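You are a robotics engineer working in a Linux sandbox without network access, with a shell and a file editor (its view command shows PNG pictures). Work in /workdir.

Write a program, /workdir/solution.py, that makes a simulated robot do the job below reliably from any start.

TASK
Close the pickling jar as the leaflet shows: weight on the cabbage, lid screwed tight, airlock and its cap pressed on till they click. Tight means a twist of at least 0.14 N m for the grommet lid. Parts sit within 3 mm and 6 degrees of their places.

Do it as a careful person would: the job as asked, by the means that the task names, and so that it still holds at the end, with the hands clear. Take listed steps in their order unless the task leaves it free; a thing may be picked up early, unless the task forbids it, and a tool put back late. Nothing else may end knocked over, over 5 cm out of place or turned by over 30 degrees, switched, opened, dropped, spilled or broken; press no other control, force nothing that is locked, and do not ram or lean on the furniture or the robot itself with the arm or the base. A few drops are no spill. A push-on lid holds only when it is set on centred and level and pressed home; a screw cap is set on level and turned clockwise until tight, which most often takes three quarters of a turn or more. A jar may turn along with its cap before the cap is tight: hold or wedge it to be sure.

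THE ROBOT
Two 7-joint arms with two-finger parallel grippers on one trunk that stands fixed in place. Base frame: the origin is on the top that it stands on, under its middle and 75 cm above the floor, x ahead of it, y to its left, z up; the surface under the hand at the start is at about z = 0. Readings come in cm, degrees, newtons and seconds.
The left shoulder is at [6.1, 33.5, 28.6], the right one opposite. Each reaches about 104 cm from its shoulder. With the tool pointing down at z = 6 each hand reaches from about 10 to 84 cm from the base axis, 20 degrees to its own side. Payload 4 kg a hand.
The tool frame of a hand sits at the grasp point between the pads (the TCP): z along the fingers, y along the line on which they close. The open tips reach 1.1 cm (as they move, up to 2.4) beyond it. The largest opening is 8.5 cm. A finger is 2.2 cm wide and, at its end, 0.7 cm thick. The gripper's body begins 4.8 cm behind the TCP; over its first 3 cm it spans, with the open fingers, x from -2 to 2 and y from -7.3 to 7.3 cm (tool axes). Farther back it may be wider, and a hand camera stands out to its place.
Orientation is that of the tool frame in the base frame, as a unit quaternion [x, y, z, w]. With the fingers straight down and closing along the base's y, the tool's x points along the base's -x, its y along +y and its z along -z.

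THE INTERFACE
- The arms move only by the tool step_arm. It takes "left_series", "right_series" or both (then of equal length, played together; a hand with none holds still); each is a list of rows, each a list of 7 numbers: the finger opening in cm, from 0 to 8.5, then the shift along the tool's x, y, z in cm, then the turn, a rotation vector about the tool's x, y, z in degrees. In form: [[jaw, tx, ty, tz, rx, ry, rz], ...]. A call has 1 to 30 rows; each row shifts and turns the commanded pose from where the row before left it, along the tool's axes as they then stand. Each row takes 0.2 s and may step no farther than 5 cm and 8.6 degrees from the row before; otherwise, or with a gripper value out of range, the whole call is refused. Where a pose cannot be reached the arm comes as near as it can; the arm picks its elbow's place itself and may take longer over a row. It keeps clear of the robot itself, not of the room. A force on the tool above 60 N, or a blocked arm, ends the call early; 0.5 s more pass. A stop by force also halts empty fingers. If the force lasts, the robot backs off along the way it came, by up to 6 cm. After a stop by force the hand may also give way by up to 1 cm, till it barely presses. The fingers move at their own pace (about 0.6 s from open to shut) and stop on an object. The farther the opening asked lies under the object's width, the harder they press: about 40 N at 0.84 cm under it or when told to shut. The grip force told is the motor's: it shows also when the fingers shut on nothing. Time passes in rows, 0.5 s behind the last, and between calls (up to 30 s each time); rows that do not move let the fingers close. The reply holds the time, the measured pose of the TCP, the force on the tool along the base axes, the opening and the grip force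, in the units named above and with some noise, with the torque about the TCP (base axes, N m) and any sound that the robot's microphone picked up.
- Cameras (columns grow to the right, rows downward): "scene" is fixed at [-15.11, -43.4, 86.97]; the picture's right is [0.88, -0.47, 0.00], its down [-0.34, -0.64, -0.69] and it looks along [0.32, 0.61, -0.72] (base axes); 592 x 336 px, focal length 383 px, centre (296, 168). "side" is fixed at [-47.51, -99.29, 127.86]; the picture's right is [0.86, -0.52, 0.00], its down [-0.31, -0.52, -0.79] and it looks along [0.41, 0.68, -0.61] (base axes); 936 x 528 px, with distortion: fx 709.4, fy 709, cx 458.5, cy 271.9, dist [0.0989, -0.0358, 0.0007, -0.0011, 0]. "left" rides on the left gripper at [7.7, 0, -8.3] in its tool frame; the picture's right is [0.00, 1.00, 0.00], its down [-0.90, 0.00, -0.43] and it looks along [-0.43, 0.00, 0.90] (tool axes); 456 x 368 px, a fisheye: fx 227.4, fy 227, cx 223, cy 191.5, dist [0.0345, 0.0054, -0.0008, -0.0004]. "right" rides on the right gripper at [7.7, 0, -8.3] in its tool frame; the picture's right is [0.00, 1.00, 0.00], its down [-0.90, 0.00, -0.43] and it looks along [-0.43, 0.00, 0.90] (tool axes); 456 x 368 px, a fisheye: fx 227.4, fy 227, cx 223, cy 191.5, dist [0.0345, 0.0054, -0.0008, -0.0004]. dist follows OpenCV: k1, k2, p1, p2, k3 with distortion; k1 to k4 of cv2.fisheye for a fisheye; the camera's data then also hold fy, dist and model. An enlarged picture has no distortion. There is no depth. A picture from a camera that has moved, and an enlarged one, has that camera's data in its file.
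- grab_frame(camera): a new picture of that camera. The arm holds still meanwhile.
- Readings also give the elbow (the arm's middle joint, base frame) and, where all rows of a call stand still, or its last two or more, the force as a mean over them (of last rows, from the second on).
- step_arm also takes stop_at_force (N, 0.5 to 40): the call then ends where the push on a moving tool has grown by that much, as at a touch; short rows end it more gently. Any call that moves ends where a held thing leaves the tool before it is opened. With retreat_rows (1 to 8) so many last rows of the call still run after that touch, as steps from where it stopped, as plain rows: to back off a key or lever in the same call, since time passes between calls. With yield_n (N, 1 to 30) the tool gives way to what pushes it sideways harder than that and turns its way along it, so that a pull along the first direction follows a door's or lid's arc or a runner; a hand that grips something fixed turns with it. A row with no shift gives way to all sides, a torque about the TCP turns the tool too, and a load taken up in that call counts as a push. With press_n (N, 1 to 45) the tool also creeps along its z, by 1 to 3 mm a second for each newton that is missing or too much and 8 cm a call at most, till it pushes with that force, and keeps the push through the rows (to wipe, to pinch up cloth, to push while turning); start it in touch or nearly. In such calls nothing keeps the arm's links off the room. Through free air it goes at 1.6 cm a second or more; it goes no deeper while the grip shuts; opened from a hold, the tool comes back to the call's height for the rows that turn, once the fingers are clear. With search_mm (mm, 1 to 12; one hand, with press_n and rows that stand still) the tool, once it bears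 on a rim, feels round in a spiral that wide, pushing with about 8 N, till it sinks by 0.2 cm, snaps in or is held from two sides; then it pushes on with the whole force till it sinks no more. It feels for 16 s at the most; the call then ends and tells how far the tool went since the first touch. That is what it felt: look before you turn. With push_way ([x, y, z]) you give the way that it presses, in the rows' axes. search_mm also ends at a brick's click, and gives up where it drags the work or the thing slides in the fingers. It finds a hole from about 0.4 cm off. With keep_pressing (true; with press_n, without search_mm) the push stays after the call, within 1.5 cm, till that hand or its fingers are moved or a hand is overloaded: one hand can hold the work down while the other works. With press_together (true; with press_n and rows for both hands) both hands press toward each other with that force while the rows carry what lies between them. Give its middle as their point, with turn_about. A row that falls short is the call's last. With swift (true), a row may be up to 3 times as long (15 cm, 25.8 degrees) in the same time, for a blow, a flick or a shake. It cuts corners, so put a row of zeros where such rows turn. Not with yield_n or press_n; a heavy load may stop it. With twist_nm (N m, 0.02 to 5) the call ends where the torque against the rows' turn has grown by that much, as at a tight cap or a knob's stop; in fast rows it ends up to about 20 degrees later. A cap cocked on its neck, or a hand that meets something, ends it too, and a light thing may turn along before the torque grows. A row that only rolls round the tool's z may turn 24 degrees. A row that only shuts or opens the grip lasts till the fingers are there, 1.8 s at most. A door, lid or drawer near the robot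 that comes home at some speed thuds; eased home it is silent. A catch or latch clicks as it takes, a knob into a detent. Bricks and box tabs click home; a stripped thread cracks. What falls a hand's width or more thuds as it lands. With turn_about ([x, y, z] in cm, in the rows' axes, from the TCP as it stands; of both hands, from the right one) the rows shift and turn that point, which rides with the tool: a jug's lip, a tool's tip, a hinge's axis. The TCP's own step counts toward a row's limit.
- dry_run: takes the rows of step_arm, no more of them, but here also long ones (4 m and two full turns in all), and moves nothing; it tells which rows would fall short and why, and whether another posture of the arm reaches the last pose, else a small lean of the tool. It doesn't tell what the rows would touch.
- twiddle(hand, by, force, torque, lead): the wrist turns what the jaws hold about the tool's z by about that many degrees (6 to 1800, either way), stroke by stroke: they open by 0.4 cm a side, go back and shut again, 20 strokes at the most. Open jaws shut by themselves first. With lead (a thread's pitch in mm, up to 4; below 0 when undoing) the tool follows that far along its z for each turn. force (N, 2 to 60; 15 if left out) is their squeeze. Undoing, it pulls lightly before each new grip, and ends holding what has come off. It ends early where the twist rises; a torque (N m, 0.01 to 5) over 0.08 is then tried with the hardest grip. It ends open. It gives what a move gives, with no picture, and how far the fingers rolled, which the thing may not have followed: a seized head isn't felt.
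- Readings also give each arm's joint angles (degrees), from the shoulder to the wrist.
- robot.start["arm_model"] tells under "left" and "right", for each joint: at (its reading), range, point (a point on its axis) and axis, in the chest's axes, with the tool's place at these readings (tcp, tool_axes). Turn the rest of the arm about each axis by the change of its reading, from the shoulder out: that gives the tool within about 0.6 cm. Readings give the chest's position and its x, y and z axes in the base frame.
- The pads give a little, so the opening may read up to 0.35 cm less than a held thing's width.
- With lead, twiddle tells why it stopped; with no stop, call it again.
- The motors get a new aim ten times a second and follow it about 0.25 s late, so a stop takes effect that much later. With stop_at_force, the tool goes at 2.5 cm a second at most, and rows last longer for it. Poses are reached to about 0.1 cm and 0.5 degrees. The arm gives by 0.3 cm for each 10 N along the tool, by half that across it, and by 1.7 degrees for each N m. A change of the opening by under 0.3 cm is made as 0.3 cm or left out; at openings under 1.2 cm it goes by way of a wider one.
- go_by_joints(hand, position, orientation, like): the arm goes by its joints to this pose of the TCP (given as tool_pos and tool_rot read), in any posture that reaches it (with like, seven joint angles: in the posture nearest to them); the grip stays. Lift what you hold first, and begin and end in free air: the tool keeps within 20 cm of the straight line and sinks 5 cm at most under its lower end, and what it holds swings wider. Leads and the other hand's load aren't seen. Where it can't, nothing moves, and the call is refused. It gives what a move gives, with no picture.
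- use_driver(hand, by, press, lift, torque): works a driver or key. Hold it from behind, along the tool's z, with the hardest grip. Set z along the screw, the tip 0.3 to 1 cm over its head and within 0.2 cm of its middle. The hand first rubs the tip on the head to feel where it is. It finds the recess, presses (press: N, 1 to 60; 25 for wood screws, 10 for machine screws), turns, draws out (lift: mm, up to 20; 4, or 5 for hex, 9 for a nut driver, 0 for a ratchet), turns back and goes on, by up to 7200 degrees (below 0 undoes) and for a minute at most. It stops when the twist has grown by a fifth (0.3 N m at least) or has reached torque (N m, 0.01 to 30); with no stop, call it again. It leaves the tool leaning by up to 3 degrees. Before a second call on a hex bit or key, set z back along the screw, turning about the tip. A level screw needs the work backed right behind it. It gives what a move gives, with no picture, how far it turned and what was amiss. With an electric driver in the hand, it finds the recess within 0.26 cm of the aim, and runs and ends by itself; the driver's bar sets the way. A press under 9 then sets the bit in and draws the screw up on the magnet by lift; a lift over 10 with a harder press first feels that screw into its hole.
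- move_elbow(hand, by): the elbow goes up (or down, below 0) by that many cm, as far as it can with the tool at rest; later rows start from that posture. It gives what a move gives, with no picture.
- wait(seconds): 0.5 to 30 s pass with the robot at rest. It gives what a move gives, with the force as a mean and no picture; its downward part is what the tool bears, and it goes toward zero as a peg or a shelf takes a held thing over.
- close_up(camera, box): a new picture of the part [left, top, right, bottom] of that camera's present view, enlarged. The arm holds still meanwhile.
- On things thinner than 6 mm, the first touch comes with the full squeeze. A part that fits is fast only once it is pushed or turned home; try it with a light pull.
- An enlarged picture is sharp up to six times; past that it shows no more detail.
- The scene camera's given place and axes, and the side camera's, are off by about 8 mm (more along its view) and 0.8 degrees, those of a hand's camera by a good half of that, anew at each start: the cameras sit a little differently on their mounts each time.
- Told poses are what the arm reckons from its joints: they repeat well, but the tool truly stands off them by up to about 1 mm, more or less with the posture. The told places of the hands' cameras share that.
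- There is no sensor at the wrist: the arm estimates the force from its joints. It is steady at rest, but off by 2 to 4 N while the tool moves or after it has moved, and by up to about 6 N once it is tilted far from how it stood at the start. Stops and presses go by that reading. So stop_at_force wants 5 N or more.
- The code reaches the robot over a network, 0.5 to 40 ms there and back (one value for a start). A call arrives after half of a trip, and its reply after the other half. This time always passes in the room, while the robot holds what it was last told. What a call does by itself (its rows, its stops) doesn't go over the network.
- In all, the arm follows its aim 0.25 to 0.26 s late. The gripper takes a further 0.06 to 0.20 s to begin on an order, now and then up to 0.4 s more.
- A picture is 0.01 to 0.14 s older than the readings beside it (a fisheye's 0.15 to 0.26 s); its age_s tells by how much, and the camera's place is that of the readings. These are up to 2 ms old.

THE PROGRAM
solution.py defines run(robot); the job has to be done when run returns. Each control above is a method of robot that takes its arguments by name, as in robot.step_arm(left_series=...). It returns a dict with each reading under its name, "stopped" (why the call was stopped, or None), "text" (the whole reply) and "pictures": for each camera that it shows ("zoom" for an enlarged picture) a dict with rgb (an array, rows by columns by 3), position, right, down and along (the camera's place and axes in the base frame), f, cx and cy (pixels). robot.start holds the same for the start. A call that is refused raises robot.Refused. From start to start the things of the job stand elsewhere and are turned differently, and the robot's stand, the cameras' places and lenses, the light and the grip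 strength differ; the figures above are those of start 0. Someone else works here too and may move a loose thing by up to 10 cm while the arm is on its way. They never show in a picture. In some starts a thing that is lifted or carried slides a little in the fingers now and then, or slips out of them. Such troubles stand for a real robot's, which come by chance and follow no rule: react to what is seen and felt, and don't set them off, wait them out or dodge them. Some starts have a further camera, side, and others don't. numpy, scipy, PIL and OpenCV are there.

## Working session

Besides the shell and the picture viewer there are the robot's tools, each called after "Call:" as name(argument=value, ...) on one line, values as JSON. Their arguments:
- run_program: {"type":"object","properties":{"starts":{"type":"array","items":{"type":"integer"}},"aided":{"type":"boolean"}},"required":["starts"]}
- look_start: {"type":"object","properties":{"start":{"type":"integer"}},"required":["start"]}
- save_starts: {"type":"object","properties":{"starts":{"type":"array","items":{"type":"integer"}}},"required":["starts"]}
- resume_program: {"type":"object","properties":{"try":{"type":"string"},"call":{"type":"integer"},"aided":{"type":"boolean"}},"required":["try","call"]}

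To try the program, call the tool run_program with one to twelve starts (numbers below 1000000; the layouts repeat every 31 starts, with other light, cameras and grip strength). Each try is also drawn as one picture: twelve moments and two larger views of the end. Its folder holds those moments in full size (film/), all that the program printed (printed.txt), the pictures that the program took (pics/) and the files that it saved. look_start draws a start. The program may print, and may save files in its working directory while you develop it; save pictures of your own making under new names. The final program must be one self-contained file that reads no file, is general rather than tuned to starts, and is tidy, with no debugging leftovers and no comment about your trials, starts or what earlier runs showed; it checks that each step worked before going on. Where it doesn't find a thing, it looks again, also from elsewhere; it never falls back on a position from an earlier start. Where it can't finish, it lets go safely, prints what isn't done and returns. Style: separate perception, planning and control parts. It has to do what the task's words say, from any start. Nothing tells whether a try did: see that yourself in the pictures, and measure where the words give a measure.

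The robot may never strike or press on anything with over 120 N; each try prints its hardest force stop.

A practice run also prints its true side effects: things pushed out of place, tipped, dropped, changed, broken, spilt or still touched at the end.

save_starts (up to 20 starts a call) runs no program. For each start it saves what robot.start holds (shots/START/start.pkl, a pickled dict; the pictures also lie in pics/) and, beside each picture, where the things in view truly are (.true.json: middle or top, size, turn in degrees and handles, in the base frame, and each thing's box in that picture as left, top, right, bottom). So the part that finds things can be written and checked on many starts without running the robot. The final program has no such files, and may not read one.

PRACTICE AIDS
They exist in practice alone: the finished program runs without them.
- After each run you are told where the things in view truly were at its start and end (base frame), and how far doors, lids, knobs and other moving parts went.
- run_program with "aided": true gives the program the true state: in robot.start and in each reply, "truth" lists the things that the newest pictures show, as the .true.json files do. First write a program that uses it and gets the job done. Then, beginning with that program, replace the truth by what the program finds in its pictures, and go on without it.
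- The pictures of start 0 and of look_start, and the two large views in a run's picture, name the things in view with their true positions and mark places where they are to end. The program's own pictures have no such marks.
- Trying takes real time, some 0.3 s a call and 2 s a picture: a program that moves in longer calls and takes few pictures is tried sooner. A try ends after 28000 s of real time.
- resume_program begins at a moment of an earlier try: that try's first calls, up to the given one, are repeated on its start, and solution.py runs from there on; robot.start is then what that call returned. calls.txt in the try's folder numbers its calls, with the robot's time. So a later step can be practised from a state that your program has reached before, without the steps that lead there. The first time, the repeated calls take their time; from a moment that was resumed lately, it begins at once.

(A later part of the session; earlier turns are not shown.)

```bash
cd /workdir; cat src/c_see.py
```

```text
# ======================================================================================
# Perception
# ======================================================================================

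CONTRAST = 0.1      # the step in tint that counts as a clear edge


class View:
    """One picture, with the camera that took it."""

    def __init__(self, picture, mount):
        axes = np.array([picture["right"], picture["down"], picture["along"]], float).T
        self.told = Pose(np.array(picture["position"], float), Rotation.from_matrix(axes).as_matrix())
        self.mount = mount
        self.focal = np.array([picture["f"], picture.get("fy", picture["f"])])
        self.centre = np.array([picture["cx"], picture["cy"]]) - 0.5
        self.lens = [*picture["dist"][::-1], 1.0] if picture.get("model") == "fisheye" else None
        self.rgb = np.asarray(picture["rgb"], np.float32)
        self.size = np.array(self.rgb.shape[1::-1])
        self.maps = {}

    @property
    def camera(self):
        return self.mount.correct(self.told)

    def project(self, points):
        local = self.camera.inner(points)
        if self.lens is None:
            return local[..., :2] / np.maximum(local[..., 2:], 1e-3) * self.focal + self.centre
        off_axis = np.arctan2(norm(local[..., :2]), local[..., 2])
        bent = off_axis * np.polyval(self.lens, off_axis ** 2)
        return unit(local[..., :2]) * bent[..., None] * self.focal + self.centre

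    def shows(self, points):
        pixels = self.project(points)
        inside = np.all((pixels > 3) & (pixels < self.size - 4), axis=-1)
        return inside if self.lens is None else inside & (norm(pixels - self.centre) < 235)

    def pixels_per_cm(self, point):
        depth = norm(point - self.camera.origin) if self.lens else self.camera.inner(point)[2]
        return self.focal[0] / max(depth, 1.0)

    def tint(self, name, blur):
        """A map that is high where the picture has a tint."""
        blur = round(max(blur, 0.8), 1)
        if (name, blur) not in self.maps:
            red, green, blue = cv2.split(cv2.GaussianBlur(self.rgb, (0, 0), blur) + 6)
            top = np.maximum(red, np.maximum(green, blue))
            warm, sunny, light = (red - green) / top, (green - blue) / top, np.log(top / 260)
            self.maps[name, blur] = {
                "pale": lambda: 0.3 * light - np.hypot(warm, sunny),
                "teal": lambda: -0.6 * warm,
                "yellow": lambda: 0.7 * sunny - 0.2 * np.abs(warm),
                "red": lambda: 0.6 * warm - 1.3 * np.abs(sunny),
                "purple": lambda: 0.4 * warm - sunny,
                "orange": lambda: 0.4 * (warm + sunny),
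                "tan": lambda: -np.clip(warm, 0, 0.45) - np.clip(0.1 - sunny, 0, 0.1),
                "shade": lambda: 0.5 * np.log(green / 260)}[name]()
        return self.maps[name, blur]

    def read(self, name, pixels, blur):
        flat = pixels.reshape(len(pixels), -1, 2).astype(np.float32)
        values = cv2.remap(self.tint(name, blur), flat, None, cv2.INTER_LINEAR, borderMode=cv2.BORDER_REPLICATE)
        return values.reshape(pixels.shape[:-1])


class Mount:
    """How a hand's camera truly sits, against the place that is told for it."""

    def __init__(self):
        self.error = np.zeros(6)
        self.known = False

    def correct(self, told, error=None):
        error = self.error if error is None else error
        return Pose(told.outer(error[:3]), told.axes @ turn(error[3:]))

    def calibrate(self, sightings, height, slack):
        """From (told camera pose, one point in the camera's frame) pairs and that point's height.

        Returns by how much each sighting is missed.
        """
        def misses(guess):
            miss = np.array([self.correct(told, guess[:6]).inner(guess[6:]) - seen for told, seen in sightings])
            rays = unit(np.array([seen for _, seen in sightings]))
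            return miss - 0.6 * rays * np.sum(miss * rays, axis=1, keepdims=True)

        def residuals(guess):
            return np.concatenate([misses(guess).ravel() / 0.05, guess[:6] / 0.4, [(guess[8] - height) / slack]])

        told, seen = sightings[0]
        guess = least_squares(residuals, [*self.error, *self.correct(told).outer(seen)], loss="soft_l1").x
        self.error = guess[:6]
        return norm(misses(guess))


def entry_depth(place, cylinders, eye, rays, shrink=0.0):
    """How far unit rays from the eye run before they enter one of a part's cylinders."""
    frame = Pose(place.foot, basis(place.axis))
    start, way = frame.inner(eye), rays @ frame.axes + 1e-9
    flat, mixed = norm(way[:, :2]) ** 2, way[:, :2] @ start[:2]
    depth = np.full(len(rays), np.inf)
    for radius, bottom, top, *_ in cylinders:
        root = mixed ** 2 - flat * (start[:2] @ start[:2] - (radius - shrink) ** 2)
        half = np.sqrt(np.maximum(root, 0))
        ends = (np.array([[bottom + shrink], [top - shrink]]) - start[2]) / way[:, 2]
        enter = np.maximum((-mixed - half) / flat, ends.min(axis=0))
        leave = np.minimum((-mixed + half) / flat, ends.max(axis=0))
        depth = np.minimum(depth, np.where((root > 0) & (enter < leave), enter, np.inf))
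    return depth


@dataclass(frozen=True, eq=False)
class Edges:
    """Points on the edges of a part as a camera sees them. Normals point out of the tint."""
    points: np.ndarray
    normals: np.ndarray
    tints: np.ndarray


def visible_edges(part, place, eye, covered):
    """The outlines of a part's tints, its inner edges (tint "shade") and its marks (tint "line")."""
    points, normals, tints = [], [], []
    for radius, bottom, top, tint in part.looks:
        count = int(16 + 16 * radius)
        rims = np.vstack([place.circle(radius, bottom, count), place.circle(radius, top, count)])
        tangents = np.cross(place.axis, rims - place.foot)
        spots, ways = [rims], [tangents]
        distance, level = place.polar(eye)
        if distance > radius:
            toward = (eye - place.at(level)) / distance
            heights = np.arange(bottom + 0.15, top, 0.25)[:, None]
            for side in (-1, 1):
                spoke = (toward * radius / distance
                         + side * np.cross(place.axis, toward) * np.sqrt(1 - (radius / distance) ** 2))
                spots.append(place.at(heights) + radius * spoke)
                ways.append(np.tile(place.axis, (len(heights), 1)))
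        spots, ways = np.vstack(spots), unit(np.vstack(ways))
        rays = unit(spots - eye)
        across = np.cross(rays, ways)
        shown = (norm(across) > 0.3) & (entry_depth(place, part.looks, eye, rays, 0.01) > norm(spots - eye) - 0.1)
        across = unit(across)
        alike = [look for look in part.looks if look[3] == tint]
        plus, minus = (np.isfinite(entry_depth(place, alike, eye, unit(spots + sign * 0.12 * across - eye)))
                       for sign in (1, -1))
        inner = plus & minus & (place.polar(spots)[1] > bottom + 0.01) & (part is not JAR)
        shown &= (plus != minus) | inner
        points.append(spots[shown])
        normals.append(np.where(plus[:, None], -across, across)[shown])
        tints.append(np.where(inner, "shade", tint)[shown])
    for radius, height in part.marks:
        spots = place.circle(radius, height, 72)
        spokes, rays = unit(spots - place.at(height)), unit(spots - eye)
        shown = np.sum(spokes * rays, axis=1) < -0.25
        points.append(spots[shown])
        normals.append(unit(np.cross(rays, np.cross(place.axis, spokes)))[shown])
        tints.append(np.full(shown.sum(), "line"))
    points, normals, tints = np.vstack(points), np.vstack(normals), np.concatenate(tints)
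    free = ~covered(points)
    return Edges(points[free], normals[free], tints[free])


@dataclass(frozen=True, eq=False)
class Guess:
    """A place to begin a fit from, and how far the part may be off it along the given axes."""
    place: Place
    axes: np.ndarray
    shift: tuple
    swing: tuple


@dataclass(frozen=True, eq=False)
class Fit:
    place: Place
    quality: float      # the share of the outline that the picture bears out
    score: float        # the same, with inner edges and the sharpness of the match counted in
    view: View          # None if the part was out of view

    def shows(self, part):
        """Whether the match is good enough to take it for that part; glass has weak edges."""
        return self.quality > (0.4 if part is JAR else 0.7)

    @property
    def sure(self):
        return self.quality > 0.88


class Fitter:
    """Fits the outline of a part to one picture.

    Against a cluttered background any change in brightness counts as an edge of a pale part.
    """

    def __init__(self, view, part, covered, cluttered=False):
        self.view, self.part, self.cluttered = view, part, cluttered
        self.covered = lambda points: covered(points) | ~view.shows(points)
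        self.eye = view.camera.origin

    def steps(self, edges, offsets, span, shifts=np.zeros((1, 2))):
        """How clear the edge is at each point, at offsets along its normal or for shifts in pixels."""
        view, spots = self.view, edges.points[:, None] + offsets[:, None] * edges.normals[:, None]
        blur = 0.4 * span * view.pixels_per_cm(edges.points.mean(axis=0))
        inner, outer = (view.project(spots + sign * span * edges.normals[:, None]) + shifts for sign in (-1, 1))
        drops = np.zeros(inner.shape[:2])
        for tint in set(edges.tints):
            rows = edges.tints == tint
            read = partial(view.read, blur=blur)
            within, without = inner[rows], outer[rows]
            if tint == "line":
                drops[rows] = (np.minimum(read("shade", within), read("shade", without))
                               - read("shade", (within + without) / 2))
            elif tint != "shade":
                drops[rows] = read(tint, within) - read(tint, without)
            if tint == "shade" or (tint == "pale" and self.cluttered):
                drops[rows] = np.maximum(drops[rows], np.abs(read("shade", within) - read("shade", without)))
        return drops / CONTRAST

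    def slide(self, guess, reach):
        """The guess moved along its first two axes to where its outline fits best, with a score."""
        edges = visible_edges(self.part, guess.place, self.eye, self.covered)
        rows = edges.tints != "shade"
        if rows.sum() < 12:
            return -1.0, guess
        edges = Edges(edges.points[rows], edges.normals[rows], edges.tints[rows])
        ticks = np.arange(-reach, reach + 0.01, 0.25)
        moves = np.array(list(itertools.product(ticks, ticks))) @ guess.axes[:, :2].T
        middle = self.part.middle(guess.place)
        shifts = self.view.project(middle + moves) - self.view.project(middle)
        scores = np.tanh(self.steps(edges, np.zeros(1), 0.25, shifts) / 1.5).mean(axis=0)
        best = np.argmax(scores - 0.03 * norm(moves) / max(reach, 1))
        return scores[best], replace(guess, place=Place(guess.place.foot + moves[best], guess.place.axis))

    def refine(self, guess):
        """Draw the outline onto the nearest edges, held back by what the guess allows."""
        part, place = self.part, guess.place
        grain = max(0.06, 1.6 / self.view.pixels_per_cm(part.middle(place)))
        stiffness = np.zeros((6, 6))
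        stiffness[:3, :3] = guess.axes.T / np.array(guess.shift)[:, None]
        stiffness[3:, 3:] = guess.axes.T / np.radians(guess.swing)[:, None]
        for window in (0.6, 0.5, 0.35, 0.25, 0.2, 0.15, 0.15):
            edges = visible_edges(part, place, self.eye, self.covered)
            outline = edges.tints != "shade"
            if outline.sum() < 12:
                return Fit(place, 0.0, 0.0, None)
            offsets = np.linspace(-window, window, 25)
            drops = self.steps(edges, offsets, max(grain, window / 4))
            summits = drops >= cv2.dilate(drops, np.ones((1, 5), np.uint8))
            liked = summits * np.tanh(np.maximum(drops, 0)) * np.exp(-0.5 * (offsets / (0.7 * window)) ** 2)
            peak = np.abs(offsets - offsets[liked.argmax(axis=1)][:, None]) <= 1.5 * grain
            height = np.where(peak, drops, 0).max(axis=1)
            crest = np.maximum(np.where(peak, drops, 0) - 0.6 * height[:, None], 0) + 1e-9
            found = crest @ offsets / crest.sum(axis=1)
            strength = np.clip(height, 0, 1)
            middle = part.middle(place)
            slopes = np.hstack([edges.normals, np.cross(edges.points - middle, edges.normals)])
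            strayed = np.concatenate([middle - part.middle(guess.place), np.cross(guess.place.axis, place.axis)])
            change = np.zeros(6)
            for spread in (window, window / 2, window / 4):
                weights = strength * np.where(outline, 1, 0.3) / (1 + ((found - slopes @ change) / spread) ** 2)
                weights = np.sqrt(weights / len(weights)) / 0.012
                change = np.linalg.lstsq(np.vstack([slopes * weights[:, None], stiffness]),
                                         np.concatenate([found * weights, -stiffness @ strayed]), rcond=None)[0]
            axis = turn(np.degrees(change[3:])) @ place.axis
            place = Place(middle + change[:3] - axis * part.height / 2, axis)
        miss = np.abs(found - slopes @ change)
        clear = np.clip(2 * height, 0, 1)
        sharp = clear * np.exp(-0.5 * (miss / 0.05) ** 2)
        return Fit(place, (clear * (miss < 0.11))[outline].mean(),
                   np.average(sharp, weights=np.where(outline, 1, 0.5)), self.view)

    def best(self, guesses, reach):
        slid = sorted((self.slide(guess, reach) for guess in guesses), key=lambda entry: -entry[0])
        return max((self.refine(guess) for _, guess in slid[:4]), key=lambda fit: fit.score)

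    def right_way_up(self, place):
        """The cap has the same outline both ways up; its open end is the one that shows an inner rim."""
        flipped = Place(place.at(CAP.height), -place.axis)
        near, far = (place, flipped) if (self.eye - CAP.middle(place)) @ place.axis < 0 else (flipped, place)
        rim = near.circle(CAP_BORE, 0, 48)
        rim = rim[~self.covered(rim)]
        if len(rim) < 8:
            return place
        normals = unit(np.cross(rim - self.eye, np.cross(near.axis, rim - near.foot)))
        steps = self.steps(Edges(rim, normals, np.full(len(rim), "shade")), np.linspace(-0.1, 0.1, 9), 0.07)
        return near if np.percentile(steps.max(axis=1), 30) > 1.2 else far


def resting_guesses(bench, part, spot, slack):
    """The usual and the odd ways in which a part can rest over a spot; slack is the doubt in height."""
    def guess(axis, floor, swing, doubt=slack):
        return Guess(part.resting(np.array([*spot[:2], floor]), axis), np.eye(3), (3, 3, doubt), swing)

    def level(tilts):
        return [guess(turn(azimuth * UP) @ turn(tilt * LEFT) @ UP, floor, (3, 3, 30) if tilt % 180 else (0.5, 0.5, 1))
                for floor in floors for tilt in tilts for azimuth in range(0, 360, 15 if tilt % 180 else 360)]

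    local = bench.board.inner(spot)[:2]
    outside = np.abs(local) - BOARD_HALF
    floors = [floor for floor, possible in ((BOARD_TOP, outside.max() < 1.5), (0.0, outside.max() > -0.5)) if possible]
    usual, side = level(part.rests), np.argmax(outside)
    if part is not JAR and -1 < outside[side] < part.extent:    # it may hang over the board's edge
        outward = bench.board.axes[:, side] * np.sign(local[side])
        if 90 in part.rests:
            usual += [guess(unit(turn(azimuth * UP) @ outward - 0.25 * UP) * sign, 0.0, (8, 8, 30), 0.5)
                      for sign in (1, -1) for azimuth in range(-60, 61, 20)]
        else:
            tilt = np.arcsin(BOARD_TOP / (part.radius + 0.6))
            usual.append(guess(np.cos(tilt) * UP + np.sin(tilt) * outward, 0.0, (4, 4, 1), 0.3))
    return usual, level(part.tumbles)


def bench_map(view, tint, height, step):
    """A tint as seen from above on a level plane, with the grid points and which of them are in view."""
    xs, ys = np.arange(-8, 62, step), np.arange(-90, 70, step)
    grid = np.stack(np.broadcast_arrays(xs[:, None], ys, height), axis=-1)
    pixels = view.project(grid)
    return view.read(tint, pixels, 0.8), grid, view.shows(grid) & (pixels[..., 1] < 225)


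def find_board(view):
    """The best match of the board's rectangle in a picture from above: score and pose."""
    step = 0.25
    tan, grid, shown = bench_map(view, "tan", BOARD_TOP, step)
    slopes = [np.clip(cv2.Sobel(cv2.GaussianBlur(tan, (0, 0), 1.2), -1, *order) / 0.25, -1, 1) * shown
              for order in ((0, 1), (1, 0))]
    share = np.linspace(-0.95, 0.95, 30)
    rim = [(np.roll([sign, along], side) * BOARD_HALF, side, sign)
           for side in (0, 1) for sign in (-1, 1) for along in share]
    margin = 120
    padded = np.pad(slopes, ((0, 0), (margin, margin), (margin, margin)))
    best = (-1.0, None)
    for yaw in np.arange(-12, 12.1, 0.5):
        axes, total = turn(yaw * UP), np.zeros(tan.shape, np.float32)
        for point, side, sign in rim:
            row, column = margin + np.round(axes[:2, :2] @ point / step).astype(int)
            total -= sign * padded[side, row:row + tan.shape[0], column:column + tan.shape[1]]
        cell = np.unravel_index(total.argmax(), total.shape)
        if total[cell] / len(rim) > best[0]:
            best = (total[cell] / len(rim), Pose(grid[cell] * [1, 1, 0], axes))
    return best


def find_blobs(view, bench, part, count):
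    """Spots on the bench where a patch of a part's tint and size stands out."""
    radius, _, top, tint = part.looks[0]
    step = 0.4
    height = BOARD_TOP + (top - 2 if part is JAR else min(radius, top / 2 + 0.3))
    values, grid, shown = bench_map(view, tint, height, step)

    def disc(size):
        return cv2.getStructuringElement(cv2.MORPH_ELLIPSE, (2 * int(size / step) + 1,) * 2)

    values = cv2.morphologyEx(cv2.GaussianBlur(values, (0, 0), 0.7), cv2.MORPH_CLOSE, disc(0.4 * radius))
    patches = cv2.morphologyEx(values, cv2.MORPH_OPEN, disc(0.62 * min(radius, 0.6 * part.height)))
    patches = cv2.GaussianBlur(patches - cv2.morphologyEx(patches, cv2.MORPH_OPEN, disc(radius + 1.6)),
                               (0, 0), 0.5 * radius / step)
    points = grid.reshape(-1, 3)
    patches[~shown | (bench.fixture_distance(points * [1, 1, 0] + 2 * UP) < 0).reshape(shown.shape)] = 0
    peaks = np.flatnonzero((patches == cv2.dilate(patches, disc(2.5))) & (patches > 0.03))
    return points[peaks[np.argsort(-patches.ravel()[peaks])][:count]]


class Eye:
    """The camera on one hand: measures parts on the bench, on the jar and in the fingers."""

    def __init__(self, robot, hand, bench):
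        self.robot, self.hand, self.bench = robot, hand, bench
        self.mount = Mount()
        self.whole = View(robot.start["pictures"][hand.side], self.mount)

    def overview(self):
        self.hand.rest()
        return View(self.robot.grab_frame(camera=self.hand.side)["pictures"][self.hand.side], self.mount)

    def close_up(self, centre, radius):
        """An enlarged picture of what lies within a radius of a point; None if that is out of view."""
        self.hand.rest()
        whole, pose = self.whole, self.hand.pose
        whole.told = Pose(pose.outer(CAMERA.origin), pose.axes @ CAMERA.axes)
        if not whole.shows(centre):
            return None
        pixels = whole.project(Place(centre, unit(centre - whole.camera.origin)).circle(1.1 * radius, 0, 12))
        middle, half = (pixels.max(axis=0) + pixels.min(axis=0)) / 2, max(np.ptp(pixels, axis=0).max() / 2, 32)
        box = np.clip([middle - half, middle + half], 0, whole.size).astype(int)
        return View(self.robot.close_up(camera=self.hand.side, box=box.ravel().tolist())["pictures"]["zoom"],
                    self.mount)

    def fitter(self, view, part, cluttered=False):
        """A fitter that leaves out what the fingers and the other parts hide."""
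        hand, eye = self.hand, view.camera.origin
        pose, load = hand.pose, hand.load
        others = [(other, place) for other, place in self.bench.places.items()
                  if other is not part and other is not (load and load.part)]

        def covered(points):
            hidden = is_hidden(pose.inner(eye), pose.inner(points), hand.width,
                               None if load and load.part is part else load)
            for other, place in others:
                if (part, other) not in ((WEIGHT, JAR), (BELL, CUP)) or place.polar(points)[0].min() > other.radius:
                    hidden |= entry_depth(place, other.looks, eye, unit(points - eye), -0.1) < norm(points - eye) - 0.4
            return hidden

        return Fitter(view, part, covered, cluttered)

    def measure(self, part, guesses, reach, odd_guesses=()):
        """The best fit within reach of the guesses; the odd ones count only where they fit clearly better."""
        view = self.close_up(part.middle(guesses[0].place), part.extent + reach + 0.5)
        if view is None:
            return Fit(guesses[0].place, 0.0, 0.0, None)
        fitter = self.fitter(view, part)
        fit = fitter.best(guesses, reach)
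        if odd_guesses and not fit.sure:
            odd = fitter.best(odd_guesses, reach)
            fit = odd if odd.quality > max(0.8, fit.quality + 0.1) else fit
        if part is CUP and 45 < fit.place.tilt < 135:   # only the stem tells its ends apart
            other = fitter.refine(replace(guesses[0], place=Place(fit.place.at(CUP_STEM + CUP.height), -fit.place.axis),
                                          shift=(1, 1, 0.1), swing=(3, 3, 3)))
            fit = max(fit, other, key=lambda entry: entry.score)
        return replace(fit, place=fitter.right_way_up(fit.place)) if part is CAP else fit

    def resting(self, part, spot, reach=2.5):
        """A part that rests on the bench within reach of a spot."""
        usual, odd = resting_guesses(self.bench, part, spot, 0.04 if self.mount.known else 0.5)
        return self.measure(part, usual, reach, odd if self.mount.known else ())

    def near(self, part, place, slack, swing=0.7, reach=1.5):
        """A part that stands near a place; slack and swing are the doubts in its height and its tilt."""
        return self.measure(part, [Guess(place, np.eye(3), (3, 3, slack), (swing, swing, 1))], reach)

    def on_jar(self, part, expected):
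        """A part that should be at a place on the jar, but may have stuck higher up or askew."""
        fit = self.near(part, expected, 0.05, 4 if part is BELL else 0.7)
        if fit.quality > 0.8 and part.sits(fit.place, self.bench.places[JAR]):
            return fit
        axes = [UP, *(unit(UP + 0.35 * heading(azimuth)) for azimuth in range(0, 360, 60))]
        guesses = [Guess(Place(expected.at(height + part.height / 2) - axis * part.height / 2, axis),
                         np.eye(3), (3, 3, 0.7), (10, 10, 1))
                   for height in np.linspace(0, part.entry, 3) for axis in axes]
        return max(fit, self.measure(part, guesses, 3.0), key=lambda entry: entry.score)

    def search(self, view, part):
        """The best fit of a part among the likely spots of an overview, or None."""
        fits = []
        for spot in find_blobs(view, self.bench, part, 5):
            if all(other is part or other.distance(place, spot[None]) > 0
                   for other, place in self.bench.places.items()):
                fit = self.resting(part, spot)
                if fit.shows(part) and self.in_plain_sight(part, fit):
                    fits.append(fit)
                    if fit.quality > (0.6 if part is JAR else 0.9):
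                        break
        return max(fits, key=lambda fit: fit.quality, default=None)

    def in_plain_sight(self, part, fit):
        """Whether a match is neither a drawing on the leaflet nor a mere glimpse."""
        hidden = self.fitter(fit.view, part).covered(part.skin(fit.place))
        return hidden.mean() < 0.6 and self.bench.fixture_distance(part.middle(fit.place)[None])[0] > -0.3

    def held(self):
        """The part in the fingers, which may have slid or swung between the pads."""
        self.hand.rest()
        pose, load = self.hand.pose, self.hand.load
        place, axes = load.place.carried_by(pose), pose.axes[:, [0, 2, 1]]
        view = self.close_up(load.part.middle(place), load.part.extent + 1.5)
        fitter = self.fitter(view, load.part, True)
        fit = fitter.refine(Guess(place, axes, (0.25, 0.25, 0.04), (1, 1, 3)))
        if norm(load.part.middle(fit.place) - load.part.middle(place)) < 0.3:   # no slide: the grip tells more
            fit = fitter.refine(Guess(place, axes, (0.07, 0.07, 0.04), (1, 1, 3)))
        if not fit.sure or fit.score < 0.8:
            pivot, guesses = pose.outer((0, 0, tip_reach(load.width) - 0.8)), []
            for swing in (0, 7, -7, 15, -15, 25, -25, 37, -37, 50, -50):
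                rotation = turn(swing * pose.axes[:, 1])
                swung = Place(pivot + rotation @ (place.foot - pivot), rotation @ place.axis)
                guesses.append(Guess(swung, axes, (1, 1, 0.04), (2, 2, 10)))
            other = fitter.best(guesses, 1.5)
            fit = other if other.score > fit.score + 0.06 else fit
        return fit
```

```bash
cd /workdir; cat src/b_parts.py; cat src/dev_log.py; cat build.sh; cat lg.sh
```

```text
# ======================================================================================
# Models of the parts and of the hand
# ======================================================================================

@dataclass(frozen=True)
class Hold:
    """A stretch of a part that the pads can take."""
    width: float
    lowest: float       # the pads stay above this height of the part
    reach: float        # how far the tips go past the part's axis
    play: float = 2.0   # by how much the fingers open wider on their way in
    cost: float = 0.0
    beside: float = 0.0     # how far from the axis, where they pinch a wall


@dataclass(frozen=True)
class Part:
    name: str
    rings: tuple        # its body: inner radius, outer radius, bottom, top
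    looks: tuple = ()   # what a camera sees of it: radius, bottom, top, tint
    marks: tuple = ()   # dark lines drawn round it: radius, height
    rests: tuple = (0,)     # tilts at which it is laid out on the bench
    tumbles: tuple = ()     # and those at which it may also come to rest after a fall
    holds: tuple = ()
    rough_holds: tuple = ()     # good enough to move it into the open
    seat: float = 0.0   # height of its foot above the jar's foot once it is home
    entry: float = 0.0  # from this far above its seat it may touch something
    drop: float = 0.0   # how far above its seat it may be let go
    play: tuple = ()    # how far beside and above its seat, and how tilted, it can be once it is set on
    crown: Hold = None  # where the fingertips can press on it from above
    knob: Hold = None   # where they can take it again once it lies in its place

    @property
    def radius(self):
        return max(ring[1] for ring in self.rings)

    @property
    def height(self):
        return max(ring[3] for ring in self.rings)

    @property
    def extent(self):
        return np.hypot(self.radius, self.height / 2)

    def middle(self, place):
        return place.at(self.height / 2)

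    def resting(self, spot, axis):
        """Its place with a given axis, its middle over a spot and its lowest point as high as that spot."""
        place = Place(spot - axis * self.height / 2, axis)
        return Place(place.foot + (spot[2] - self.skin(place)[:, 2].min()) * UP, axis)

    def distance(self, place, points):
        polar = place.polar(points)
        return np.min([box_distance(polar, (inner or -outer, bottom), (outer, top))
                       for inner, outer, bottom, top in self.rings], axis=0)

    def sits(self, place, jar):
        """Whether it stands on the jar, centred, level and low enough."""
        beside, height = jar.polar(place.foot)
        return beside < self.play[0] and -1 < height - self.seat < self.play[1] and place.tilt < self.play[2]

    def skin(self, place):
        """Points spread over the outside of the part."""
        return np.vstack([place.circle(outer, height, 16) for _, outer, bottom, top in self.rings
                          for height in np.linspace(bottom, top, 2 + int((top - bottom) / 2))])


JAR = Part("jar",
           rings=((0, 5.1, 0, 1.5), (0, 4.85, 1.5, 9.2), (4.5, 4.85, 9.2, 11.4), (3.6, 3.95, 11.4, 13.4)),
           looks=((4.6, 1.3, 9.2, "purple"), (5.16, 0.3, 1.3, "teal")))
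WEIGHT = Part("weight",
              rings=((0, 3.3, 0, 1.4), (0, 0.9, 1.4, 3.6)),
              looks=((3.32, 0.25, 1.2, "pale"), (0.9, 1.2, 3.45, "pale")),
              tumbles=(90, 137.5, 180), holds=(Hold(1.8, 1.85, 0.8),),
              rough_holds=(Hold(1.8, 1.85, 0.8), Hold(6.6, 0.2, 0.8, 1.5, 1.0), Hold(6.6, 1.4, 0.8, 1.5, 1.0)),
              seat=9.2, entry=4.6, drop=0.9, play=(1.5, 0.8, 6), knob=Hold(1.8, 2.5, 0.8, 1.0))
LID = Part("lid",
           rings=((4.1, 4.5, 0, 1.2), (0, 4.5, 1.2, 1.6), (0, 2.25, 1.6, 3.4), (0.42, 0.9, 3.4, 3.6)),
           looks=((4.533, 0.15, 1.6, "teal"), (2.165, 1.6, 3.4, "teal"), (0.92, 3.4, 3.6, "orange")),
           tumbles=(171.6, 180), holds=(Hold(4.5, 2.0, 0.7),),
           seat=12.2, entry=1.6, play=(0.8, 1.0, 6))
CUP = Part("airlock cup",
           rings=((0, 0.4, 0, 2.6), (0, 1.75, 2.6, 2.9), (1.55, 1.75, 2.9, 8.8)),
           looks=((1.745, 2.63, 8.83, "pale"), (0.41, 0.03, 2.63, "pale")), marks=((1.75, 5.55),),
           rests=(90,), tumbles=(180,), holds=(Hold(3.5, 4.4, 1.0), Hold(3.5, 5.6, 0.6, 1.2, cost=1.5)),
           rough_holds=tuple(Hold(3.5, lowest, 0.4, 1.2, abs(lowest - 4.6) / 2) for lowest in (3.2, 4.6, 6.0, 7.0)),
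           seat=13.2, entry=3.0, play=(0.5, 0.8, 6), crown=Hold(2.7, 9.1, 0, 0))
BELL = Part("float bell",
            rings=((0, 1.05, 0, 3.4), (0, 0.4, 3.4, 5.2)),
            looks=((1.055, 0.01, 3.36, "yellow"), (0.403, 3.36, 5.2, "yellow")),
            rests=(0, 90), holds=(Hold(0.8, 3.9, 0.5, 1.5),),
            rough_holds=(Hold(2.1, 0.6, 0.5, 1.5), Hold(2.1, 0.6, 0.15, 1.2, 1.0), Hold(2.1, -0.4, 0.15, 1.2, 1.5)),
            seat=17.0, entry=5.4, drop=2.2, play=(0.7, 1.0, 12), knob=Hold(0.8, 4.65, 1.1, 1.7))
CAP = Part("vent cap",
           rings=((0, 2.15, 0, 2.0),),
           looks=((2.168, 0.1, 1.96, "red"),),
           tumbles=(90,), holds=(Hold(4.3, 0.45, 0.8), Hold(4.3, 0.45, 0.5, 1.0, cost=1.5)),
           rough_holds=tuple(Hold(4.3, lowest, reach, play, cost) for lowest in (0.0, 0.45, 1.2)
                             for reach, play, cost in ((0.8, 2.0, 0.0), (0.5, 1.0, 1.5))),
           seat=21.2, entry=1.3, play=(0.5, 0.6, 6), crown=Hold(0, 2.3, 0, 0))
SOCKET = Part("socket", rings=((0, 1.4, 0, 3.0),))
PARTS = (JAR, LID, WEIGHT, CUP, BELL, CAP)

CAP_BORE = 1.78
CUP_STEM = 2.65
LID_SKIRT = tuple(Hold(0.5, lowest, 1.2, 1.7, beside=beside)
                  for lowest in (0.85, 0.35, -0.2, -0.65, -0.85) for beside in (4.28, -4.28))
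THREAD_PITCH = 0.4
THREAD_RISE = 0.6       # a lid that is only set on stands this much above its seat
BOARD_HALF = np.array([13.5, 26.0])
BOARD_TOP = 1.1
SOCKET_AT = (-10.0, 18.5, BOARD_TOP)
OPEN = 8.5
CAMERA = Pose(np.array([7.7, 0, -8.3]), np.array([[0, -0.903, -0.430], [1, 0, 0], [0, -0.430, 0.903]]))


def tool_axes(azimuth, tilt, axis=UP):
    """Fingers down along an axis and tilted about their closing line; below 0 the camera is the lower side."""
    return basis(axis) @ turn(azimuth * UP) @ np.diag([-1.0, 1.0, -1.0]) @ turn(tilt * LEFT)


def tip_reach(width):
    """How far the fingertips stand out beyond the TCP at this opening."""
    return np.sqrt(5.715 ** 2 - (width / 2 - 0.55) ** 2) - 3.256


def hand_boxes(width):
    """The gripper as boxes in the tool frame: low corner, high corner, margin to keep."""
    tip, gap = tip_reach(width), width / 2
    finger = [((-1.1, gap, tip - 0.6), (1.1, gap + 0.8, tip), 0.2),
              ((-1.1, gap, tip - 3.8), (1.1, gap + 1.4, tip - 0.6), 0.2),
              ((-2.0, gap, tip - 6.0), (2.0, min(gap + 3.6, 7.4), tip - 3.8), 0.4),
              ((-2.0, 0.0, -9.5), (2.0, 6.3 + 0.13 * width, -4.8), 0.5)]
    mirrored = [((low[0], -high[1], low[2]), (high[0], -low[1], high[2]), margin) for low, high, margin in finger]
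    cameras = [((3.5, -1.5, -11.6), (9.8, 1.5, -8.2), 0.7), ((3.3, -4.6, -16.8), (8.0, 4.6, -14.0), 0.7),
               ((-5.6, -1.5, -12.0), (-2.0, 1.5, -8.0), 0.5)]
    return finger + mirrored + cameras


@lru_cache(maxsize=None)
def hand_balls(width):
    """The hand as balls in the tool frame: rows of x, y, z and radius."""
    balls = [(0, 0, -depth, 4.6) for depth in (11.5, 14, 17, 20, 23, 27)]
    for low, high, margin in hand_boxes(width):
        ticks = [np.linspace(a, b, 2 + int((b - a) / (0.5 + 3 * margin))) for a, b in zip(low, high)]
        balls += [(*point, margin) for point in itertools.product(*ticks)]
    return np.array(balls)


@dataclass(frozen=True, eq=False)
class Load:
    """A part in the hand, with its place in the tool frame."""
    part: Part
    place: Place
    width: float

    def pose_for(self, goal, azimuth):
        """The tool pose that puts the part at a place, turned about its axis by azimuth."""
        axes = tool_axes(azimuth, 0, goal.axis) @ align(self.place.axis, -UP)
        return Pose(goal.foot - axes @ self.place.foot, axes)

    def pose_near(self, goal, pose):
        """The tool pose that puts the part at a place with the least turn from a given pose."""
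        axes = align(pose.axes @ self.place.axis, goal.axis) @ pose.axes
        return Pose(goal.foot - axes @ self.place.foot, axes)

    def balls(self):
        skin = self.part.skin(self.place)
        return np.column_stack([skin, np.full(len(skin), 0.5)])


def is_hidden(eye, points, width, load=None):
    """Which points (tool frame) the fingers or their load hide from the eye."""
    way = points - eye
    way = np.where(np.abs(way) < 1e-9, 1e-9, way)
    hidden = np.zeros(len(points), bool)
    for low, high, _ in hand_boxes(width)[:8]:
        near, far = (np.subtract(low, 0.15) - eye) / way, (np.add(high, 0.15) - eye) / way
        entry, leave = np.minimum(near, far).max(axis=1), np.maximum(near, far).min(axis=1)
        hidden |= (entry < leave) & (entry > 0) & (entry < 1)
    if load is not None:
        rays = eye + unit(way)[:, None] * np.arange(6, 20, 0.6)[:, None]
        hidden |= load.part.distance(load.place, rays).min(axis=1) < 0.5
    return hidden


# ---- dev logging (never in the final file)
import time as _t, pickle as _pk
np.set_printoptions(precision=2,suppress=True,linewidth=200)
_N={JAR:'pickling jar',WEIGHT:'pickle weight',LID:'grommet lid',CUP:'airlock cup',BELL:'float bell',CAP:'vent cap'}
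_F=open('log.txt','w');_T={};_S={'n':0,'clock':0,'t0':_t.time()}
def _log(*a): print('%6.1f %4.0f #%d'%(_S['clock'],_t.time()-_S['t0'],_S['n']),*a,file=_F,flush=True)
class _R:
    def __init__(s,r): s.r=r;s.start=r.start;s.Refused=r.Refused;_T.update({t['name']:t for t in r.start.get('truth',[])})
    def __getattr__(s,n):
        def call(**k):
            _S['n']+=1
            try: a=getattr(s.r,n)(**k)
            except s.Refused as e: _log('  REFUSED',n,str(e)[:200]);raise
            _S['clock']=a.get('clock',_S['clock'])
            for t in a.get('truth',[]) or []:
                o=_T.get(t['name'])
                if o and t['name'] in _N.values() and n in('close_up','grab_frame') and norm(np.subtract(o['centre'],t['centre']))>1 and max(o['centre'][2],t['centre'][2])<9: _log('  TRUTH MOVED',t['name'],o['centre'],t['centre'])
                _T[t['name']]=t
            ex=[l[:90] for l in a['text'].splitlines() if l.startswith(('heard','stopped','the '))]
            if n=='step_arm' and (ex or len(k)>1):
                h='left' if 'left_series' in k else 'right'
                _log('    step',len(k[h+'_series']),{x:y for x,y in k.items() if 'series' not in x and x!='push_way'},a[h+'_tool_pos'],'F',a[h+'_wrist_force'],'T',a[h+'_torque'][2],'w',a[h+'_gripper_width'],ex or '')
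            elif ex or (n=='dry_run' and any('short' in x and a[x] for x in a)): _log('    ',n,ex or a['text'][:300])
            return a
        return call
_K=[]
def _fitlog(tag,eye,part,f):
    t=_T.get(_N[part]);e=''
    if t: e='err %s true tilt %s'%(part.middle(f.place)-t['centre'],t.get('tilt'))+(' offjar %s'%(np.subtract(t['centre'],_T[_N[JAR]]['centre'])[:2]) if t['centre'][2]>10 else '')
    _log('   fit',tag,part.name,'q%.2f s%.2f'%(f.quality,f.score),f.place.foot,'t%.1f'%f.place.tilt,e,eye.hand.side[0],eye.hand.arm.joints.round().astype(int).tolist())
    if f.view is not None:
        ed=visible_edges(part,f.place,f.view.camera.origin,eye.fitter(f.view,part).covered);im=f.view.rgb[...,::-1].astype(np.uint8).copy()
        for p,tt in zip(f.view.project(ed.points),ed.tints): cv2.circle(im,(int(p[0]*16),int(p[1]*16)),16,(255,0,0) if tt=='shade' else (0,255,0),-1,cv2.LINE_AA,4)
        h=eye.hand;v=f.view
        _K.append(dict(n=_S['n'],tag=tag,part=part.name,rgb=cv2.imencode('.png',v.rgb.astype(np.uint8))[1],told=(v.told.origin,v.told.axes),focal=v.focal,centre=v.centre,error=v.mount.error.copy(),known=v.mount.known,pose=(h.pose.origin,h.pose.axes),width=h.width,side=h.side,joints=h.arm.joints,
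          load=h.load and (h.load.part.name,h.load.place.foot,h.load.place.axis,h.load.width),places={p.name:(q.foot,q.axis) for p,q in eye.bench.places.items()},board=(eye.bench.board.origin,eye.bench.board.axes),fit=(f.place.foot,f.place.axis,f.quality),truth=t,all={k:(x['centre'],x.get('tilt')) for k,x in _T.items() if k in _N.values()},seated=[p.name for p in _S['job'].seated]))
        cv2.imwrite('fit%03d_%s_%s.jpg'%(_S['n'],tag,part.name.split()[-1]),im)
def _wrap(c,n,after=None,before=None):
    f=getattr(c,n)
    def g(s,*a,**k):
        if before: before(s,*a,**k)
        t=_t.time();r=f(s,*a,**k)
        if after: after(s,r,_t.time()-t,*a,**k)
        return r
    setattr(c,n,g)
_wrap(Eye,'measure',lambda s,r,t,part,*a,**k:_fitlog('see',s,part,r))
_wrap(Eye,'held',lambda s,r,t:_fitlog('held',s,s.hand.load.part,r))
_wrap(Mount,'calibrate',lambda s,r,t,*a:_log('  calib',s.error,r))
_wrap(Planner,'pickups',lambda s,r,t,arms,p,h,k,on,*a:_log(' pickups',p.name,getattr(on,'__name__','turn over'),'%.0fs'%t,[(ro.arm.side,g.hold.width,g.tilt,g.skew,round(float(ro.cost),1)) for g,ro in r]))
_wrap(Planner,'from_above',lambda s,r,t,*a,**k:_log(' from_above','%.0fs'%t,[(ro.arm.side,g.tilt,g.sweep,round(float(ro.cost),1)) for g,ro in r]))
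_wrap(Planner,'viewpoint',lambda s,r,t,arm,p,*a,**k:_log('  viewpoint',p.name,'%.1fs'%t,r and round(r.cost,1)) if r is None or t>3 else 0)
_wrap(Planner,'rakes',lambda s,r,t,*a:_log(' rakes','%.0fs'%t,[(ro.arm.side,w,ro.poses[1].origin,ro.poses[2].origin,round(float(ro.cost),1)) for w,ro in r]))
_wrap(Job,'centre',before=lambda s,p:_log('RECENTRE',s.off_centre(p)))
_wrap(Job,'press_home',before=lambda s,p:_log('PRESS_HOME'))
_wrap(Job,'check',lambda s,r,t,h,p:_log('  checked',p.name,s.off_centre(p)))
_wrap(Hand,'enter',lambda s,r,t,ro:0 if r else _log('  enter failed',ro.poses[0].origin))
_wrap(Hand,'grip',lambda s,r,t,l:_log('  grip',s.side,l.part.name,s.width,s.pose.origin))
_wrap(Job,'stroke',lambda s,r,t,*a:_log('  stroke twist %.2f lid z %.2f'%(r,s.bench.places[LID].foot[2])))
_wrap(Job,'let_go',before=lambda s,h,*a,**k:_log('  let go',h.load.part.name,'off %.2f'%s.standing_off(h),(h.load_place.foot-s.places[JAR].foot)[:2],'tilt %.1f'%h.load_place.tilt))
_wrap(Job,'attempt',before=lambda s,st,r:_log('STEP',getattr(st,'__name__',None) or st.args[0].name))
_wrap(Job,'do',before=lambda s:_S.update(job=s))
_wrap(Hand,'move',lambda s,r,t,*g,**k:_log('    move err',s.pose.origin-g[-1].origin) if s.load or norm(s.pose.origin-g[-1].origin)>.2 else 0)
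_wrap(Hand,'swing',lambda s,r,t,*g:_log('    swing with load',r) if s.load else 0)
_init=Trouble.__init__
def _ti(s,*a): _log('TROUBLE',*a);_init(s,*a)
Trouble.__init__=_ti
_run=run
def run(robot):
    try: _run(_R(robot));_log('END')
    except Exception:
        import traceback;_log('CRASH',traceback.format_exc())
    finally: _pk.dump(_K,open('fits.pkl','wb'))
#!/bin/sh
cd /workdir; cat src/a_geo.py src/b_parts.py src/c_see.py src/d_plan.py src/e_ctl.py src/f_job.py > solution.py
for x in "$@"; do cat src/dev_$x.py >> solution.py; done
python3 -c "import ast;ast.parse(open('/workdir/solution.py').read())"
#!/bin/sh
# lg.sh RUN FROM TO : compact log
awk -v a=${2:-0} -v b=${3:-99999} '{n=substr($3,2)+0; if(n>=a && n<=b) print}' /workdir/runs/$1/log.txt | sed -e "s/stopped in row \([0-9]*\) ([a-z]* hand): the \([a-z]*\).*/stop \1 \2/" -e "s/'stop_at_force'/saf/" -e 's/  */ /g' | cut -c1-${4:-170}
```

```bash
cd /workdir; ./build.sh log; ls runs | tail -14; cat runs/073_start1245/printed.txt | head -50
```

```text
072_start247
072_start272
073_start1240
073_start1241
073_start1242
073_start1243
073_start1244
073_start1245
073_start1246
073_start1247
073_start1248
073_start1249
073_start1250
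073_start1251
Trouble: the arm cannot bring the airlock cup to the jar
Trouble: the arm cannot bring the airlock cup to the jar
Trouble: the airlock cup does not sit in its place
Trouble: the airlock cup is not quite where it was seen
Trouble: the right hand did not get where it was sent
Trouble: the lid on the jar is not to be seen
Trouble: the lid is not quite where it was seen
Trouble: the right hand did not get where it was sent
Trouble: the right hand did not get where it was sent
Trouble: the right hand did not get where it was sent
Trouble: the right hand did not get where it was sent
Trouble: the right hand did not get where it was sent
Trouble: the right hand did not get where it was sent
Trouble: the right hand did not get where it was sent
Trouble: the right hand did not get where it was sent
Trouble: the right hand did not get where it was sent
Trouble: the right hand did not get where it was sent
Trouble: the right hand did not get where it was sent
Trouble: the right hand did not get where it was sent
Trouble: the right hand did not get where it was sent
Trouble: the right hand did not get where it was sent
Trouble: the right hand did not get where it was sent
Trouble: the right hand did not get where it was sent
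Trouble: the right hand did not get where it was sent
Not done: press the airlock cup on; put the float bell in; press the vent cap on
```

Call:
run_program(starts=[1245], aided=true)

```text
start 1245: the program ran to its end; ended at 740 s after 429 calls; force stops 0; side effects: none; picture: runs/074_start1245/film.png
truly, at the start (base frame, cm): pickling jar middle [26.7, -32.3, 7.8], turned -90.0 degrees; pickle weight middle [32.3, -45.8, 2.9], turned 69.0 degrees; float bell middle [18.8, -53.6, 3.7], turned 14.0 degrees; grommet lid middle [36.4, -19.5, 2.9], turned -116.0 degrees; airlock cup middle [21.5, -18.0, 2.8], turned -93.0 degrees; vent cap middle [26.7, -54.3, 2.1], turned 54.0 degrees; nutcracker lever middle [45.8, 25.0, 19.6], turned to -95.0 degrees (shut -95.0, open 0.0); masa ball middle [55.1, -5.1, 3.3]; bean jug middle [52.0, -62.1, 4.3], turned -90.0 degrees; masa ball middle [64.1, -6.1, 3.3]; pastry dough middle [62.0, 9.0, 3.3]; pickling leaflet middle [59.6, -32.6, 13.3], turned -88.0 degrees; pastry board middle [62.0, 5.0, 0.8], turned 180.0 degrees
truly, at the end (base frame, cm): pickling jar middle [26.9, -32.3, 7.8], turned -92.0 degrees; pickle weight middle [26.8, -32.4, 12.1], turned -53.0 degrees; float bell middle [27.0, -32.4, 20.7], turned 65.0 degrees; grommet lid middle [26.9, -32.3, 15.1], turned 32.0 degrees; airlock cup middle [26.9, -32.3, 18.7], turned 99.0 degrees; vent cap middle [26.9, -32.3, 23.3], turned 44.0 degrees; pickling board middle [30.3, -31.3, 2.1], turned -90.0 degrees; cherry stoner plunger middle [32.0, 44.0, 18.7], slid to -0.0 (shut 0.0, open 3.4); pickling leaflet middle [59.6, -32.6, 13.3], turned -88.0 degrees
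truly, parts that move: nutcracker lever turns from -95 (shut) to 0 (open) degrees: -95 at the start, -95 to -95 on the way, -95 at the end; cherry stoner plunger slides from 0 (shut) to 34 (open) mm: -0 at the start, -0 to -0 on the way, -0 at the end
Trouble: the arm cannot bring the airlock cup to the jar
Trouble: the arm cannot bring the airlock cup to the jar
The jar is closed.
```

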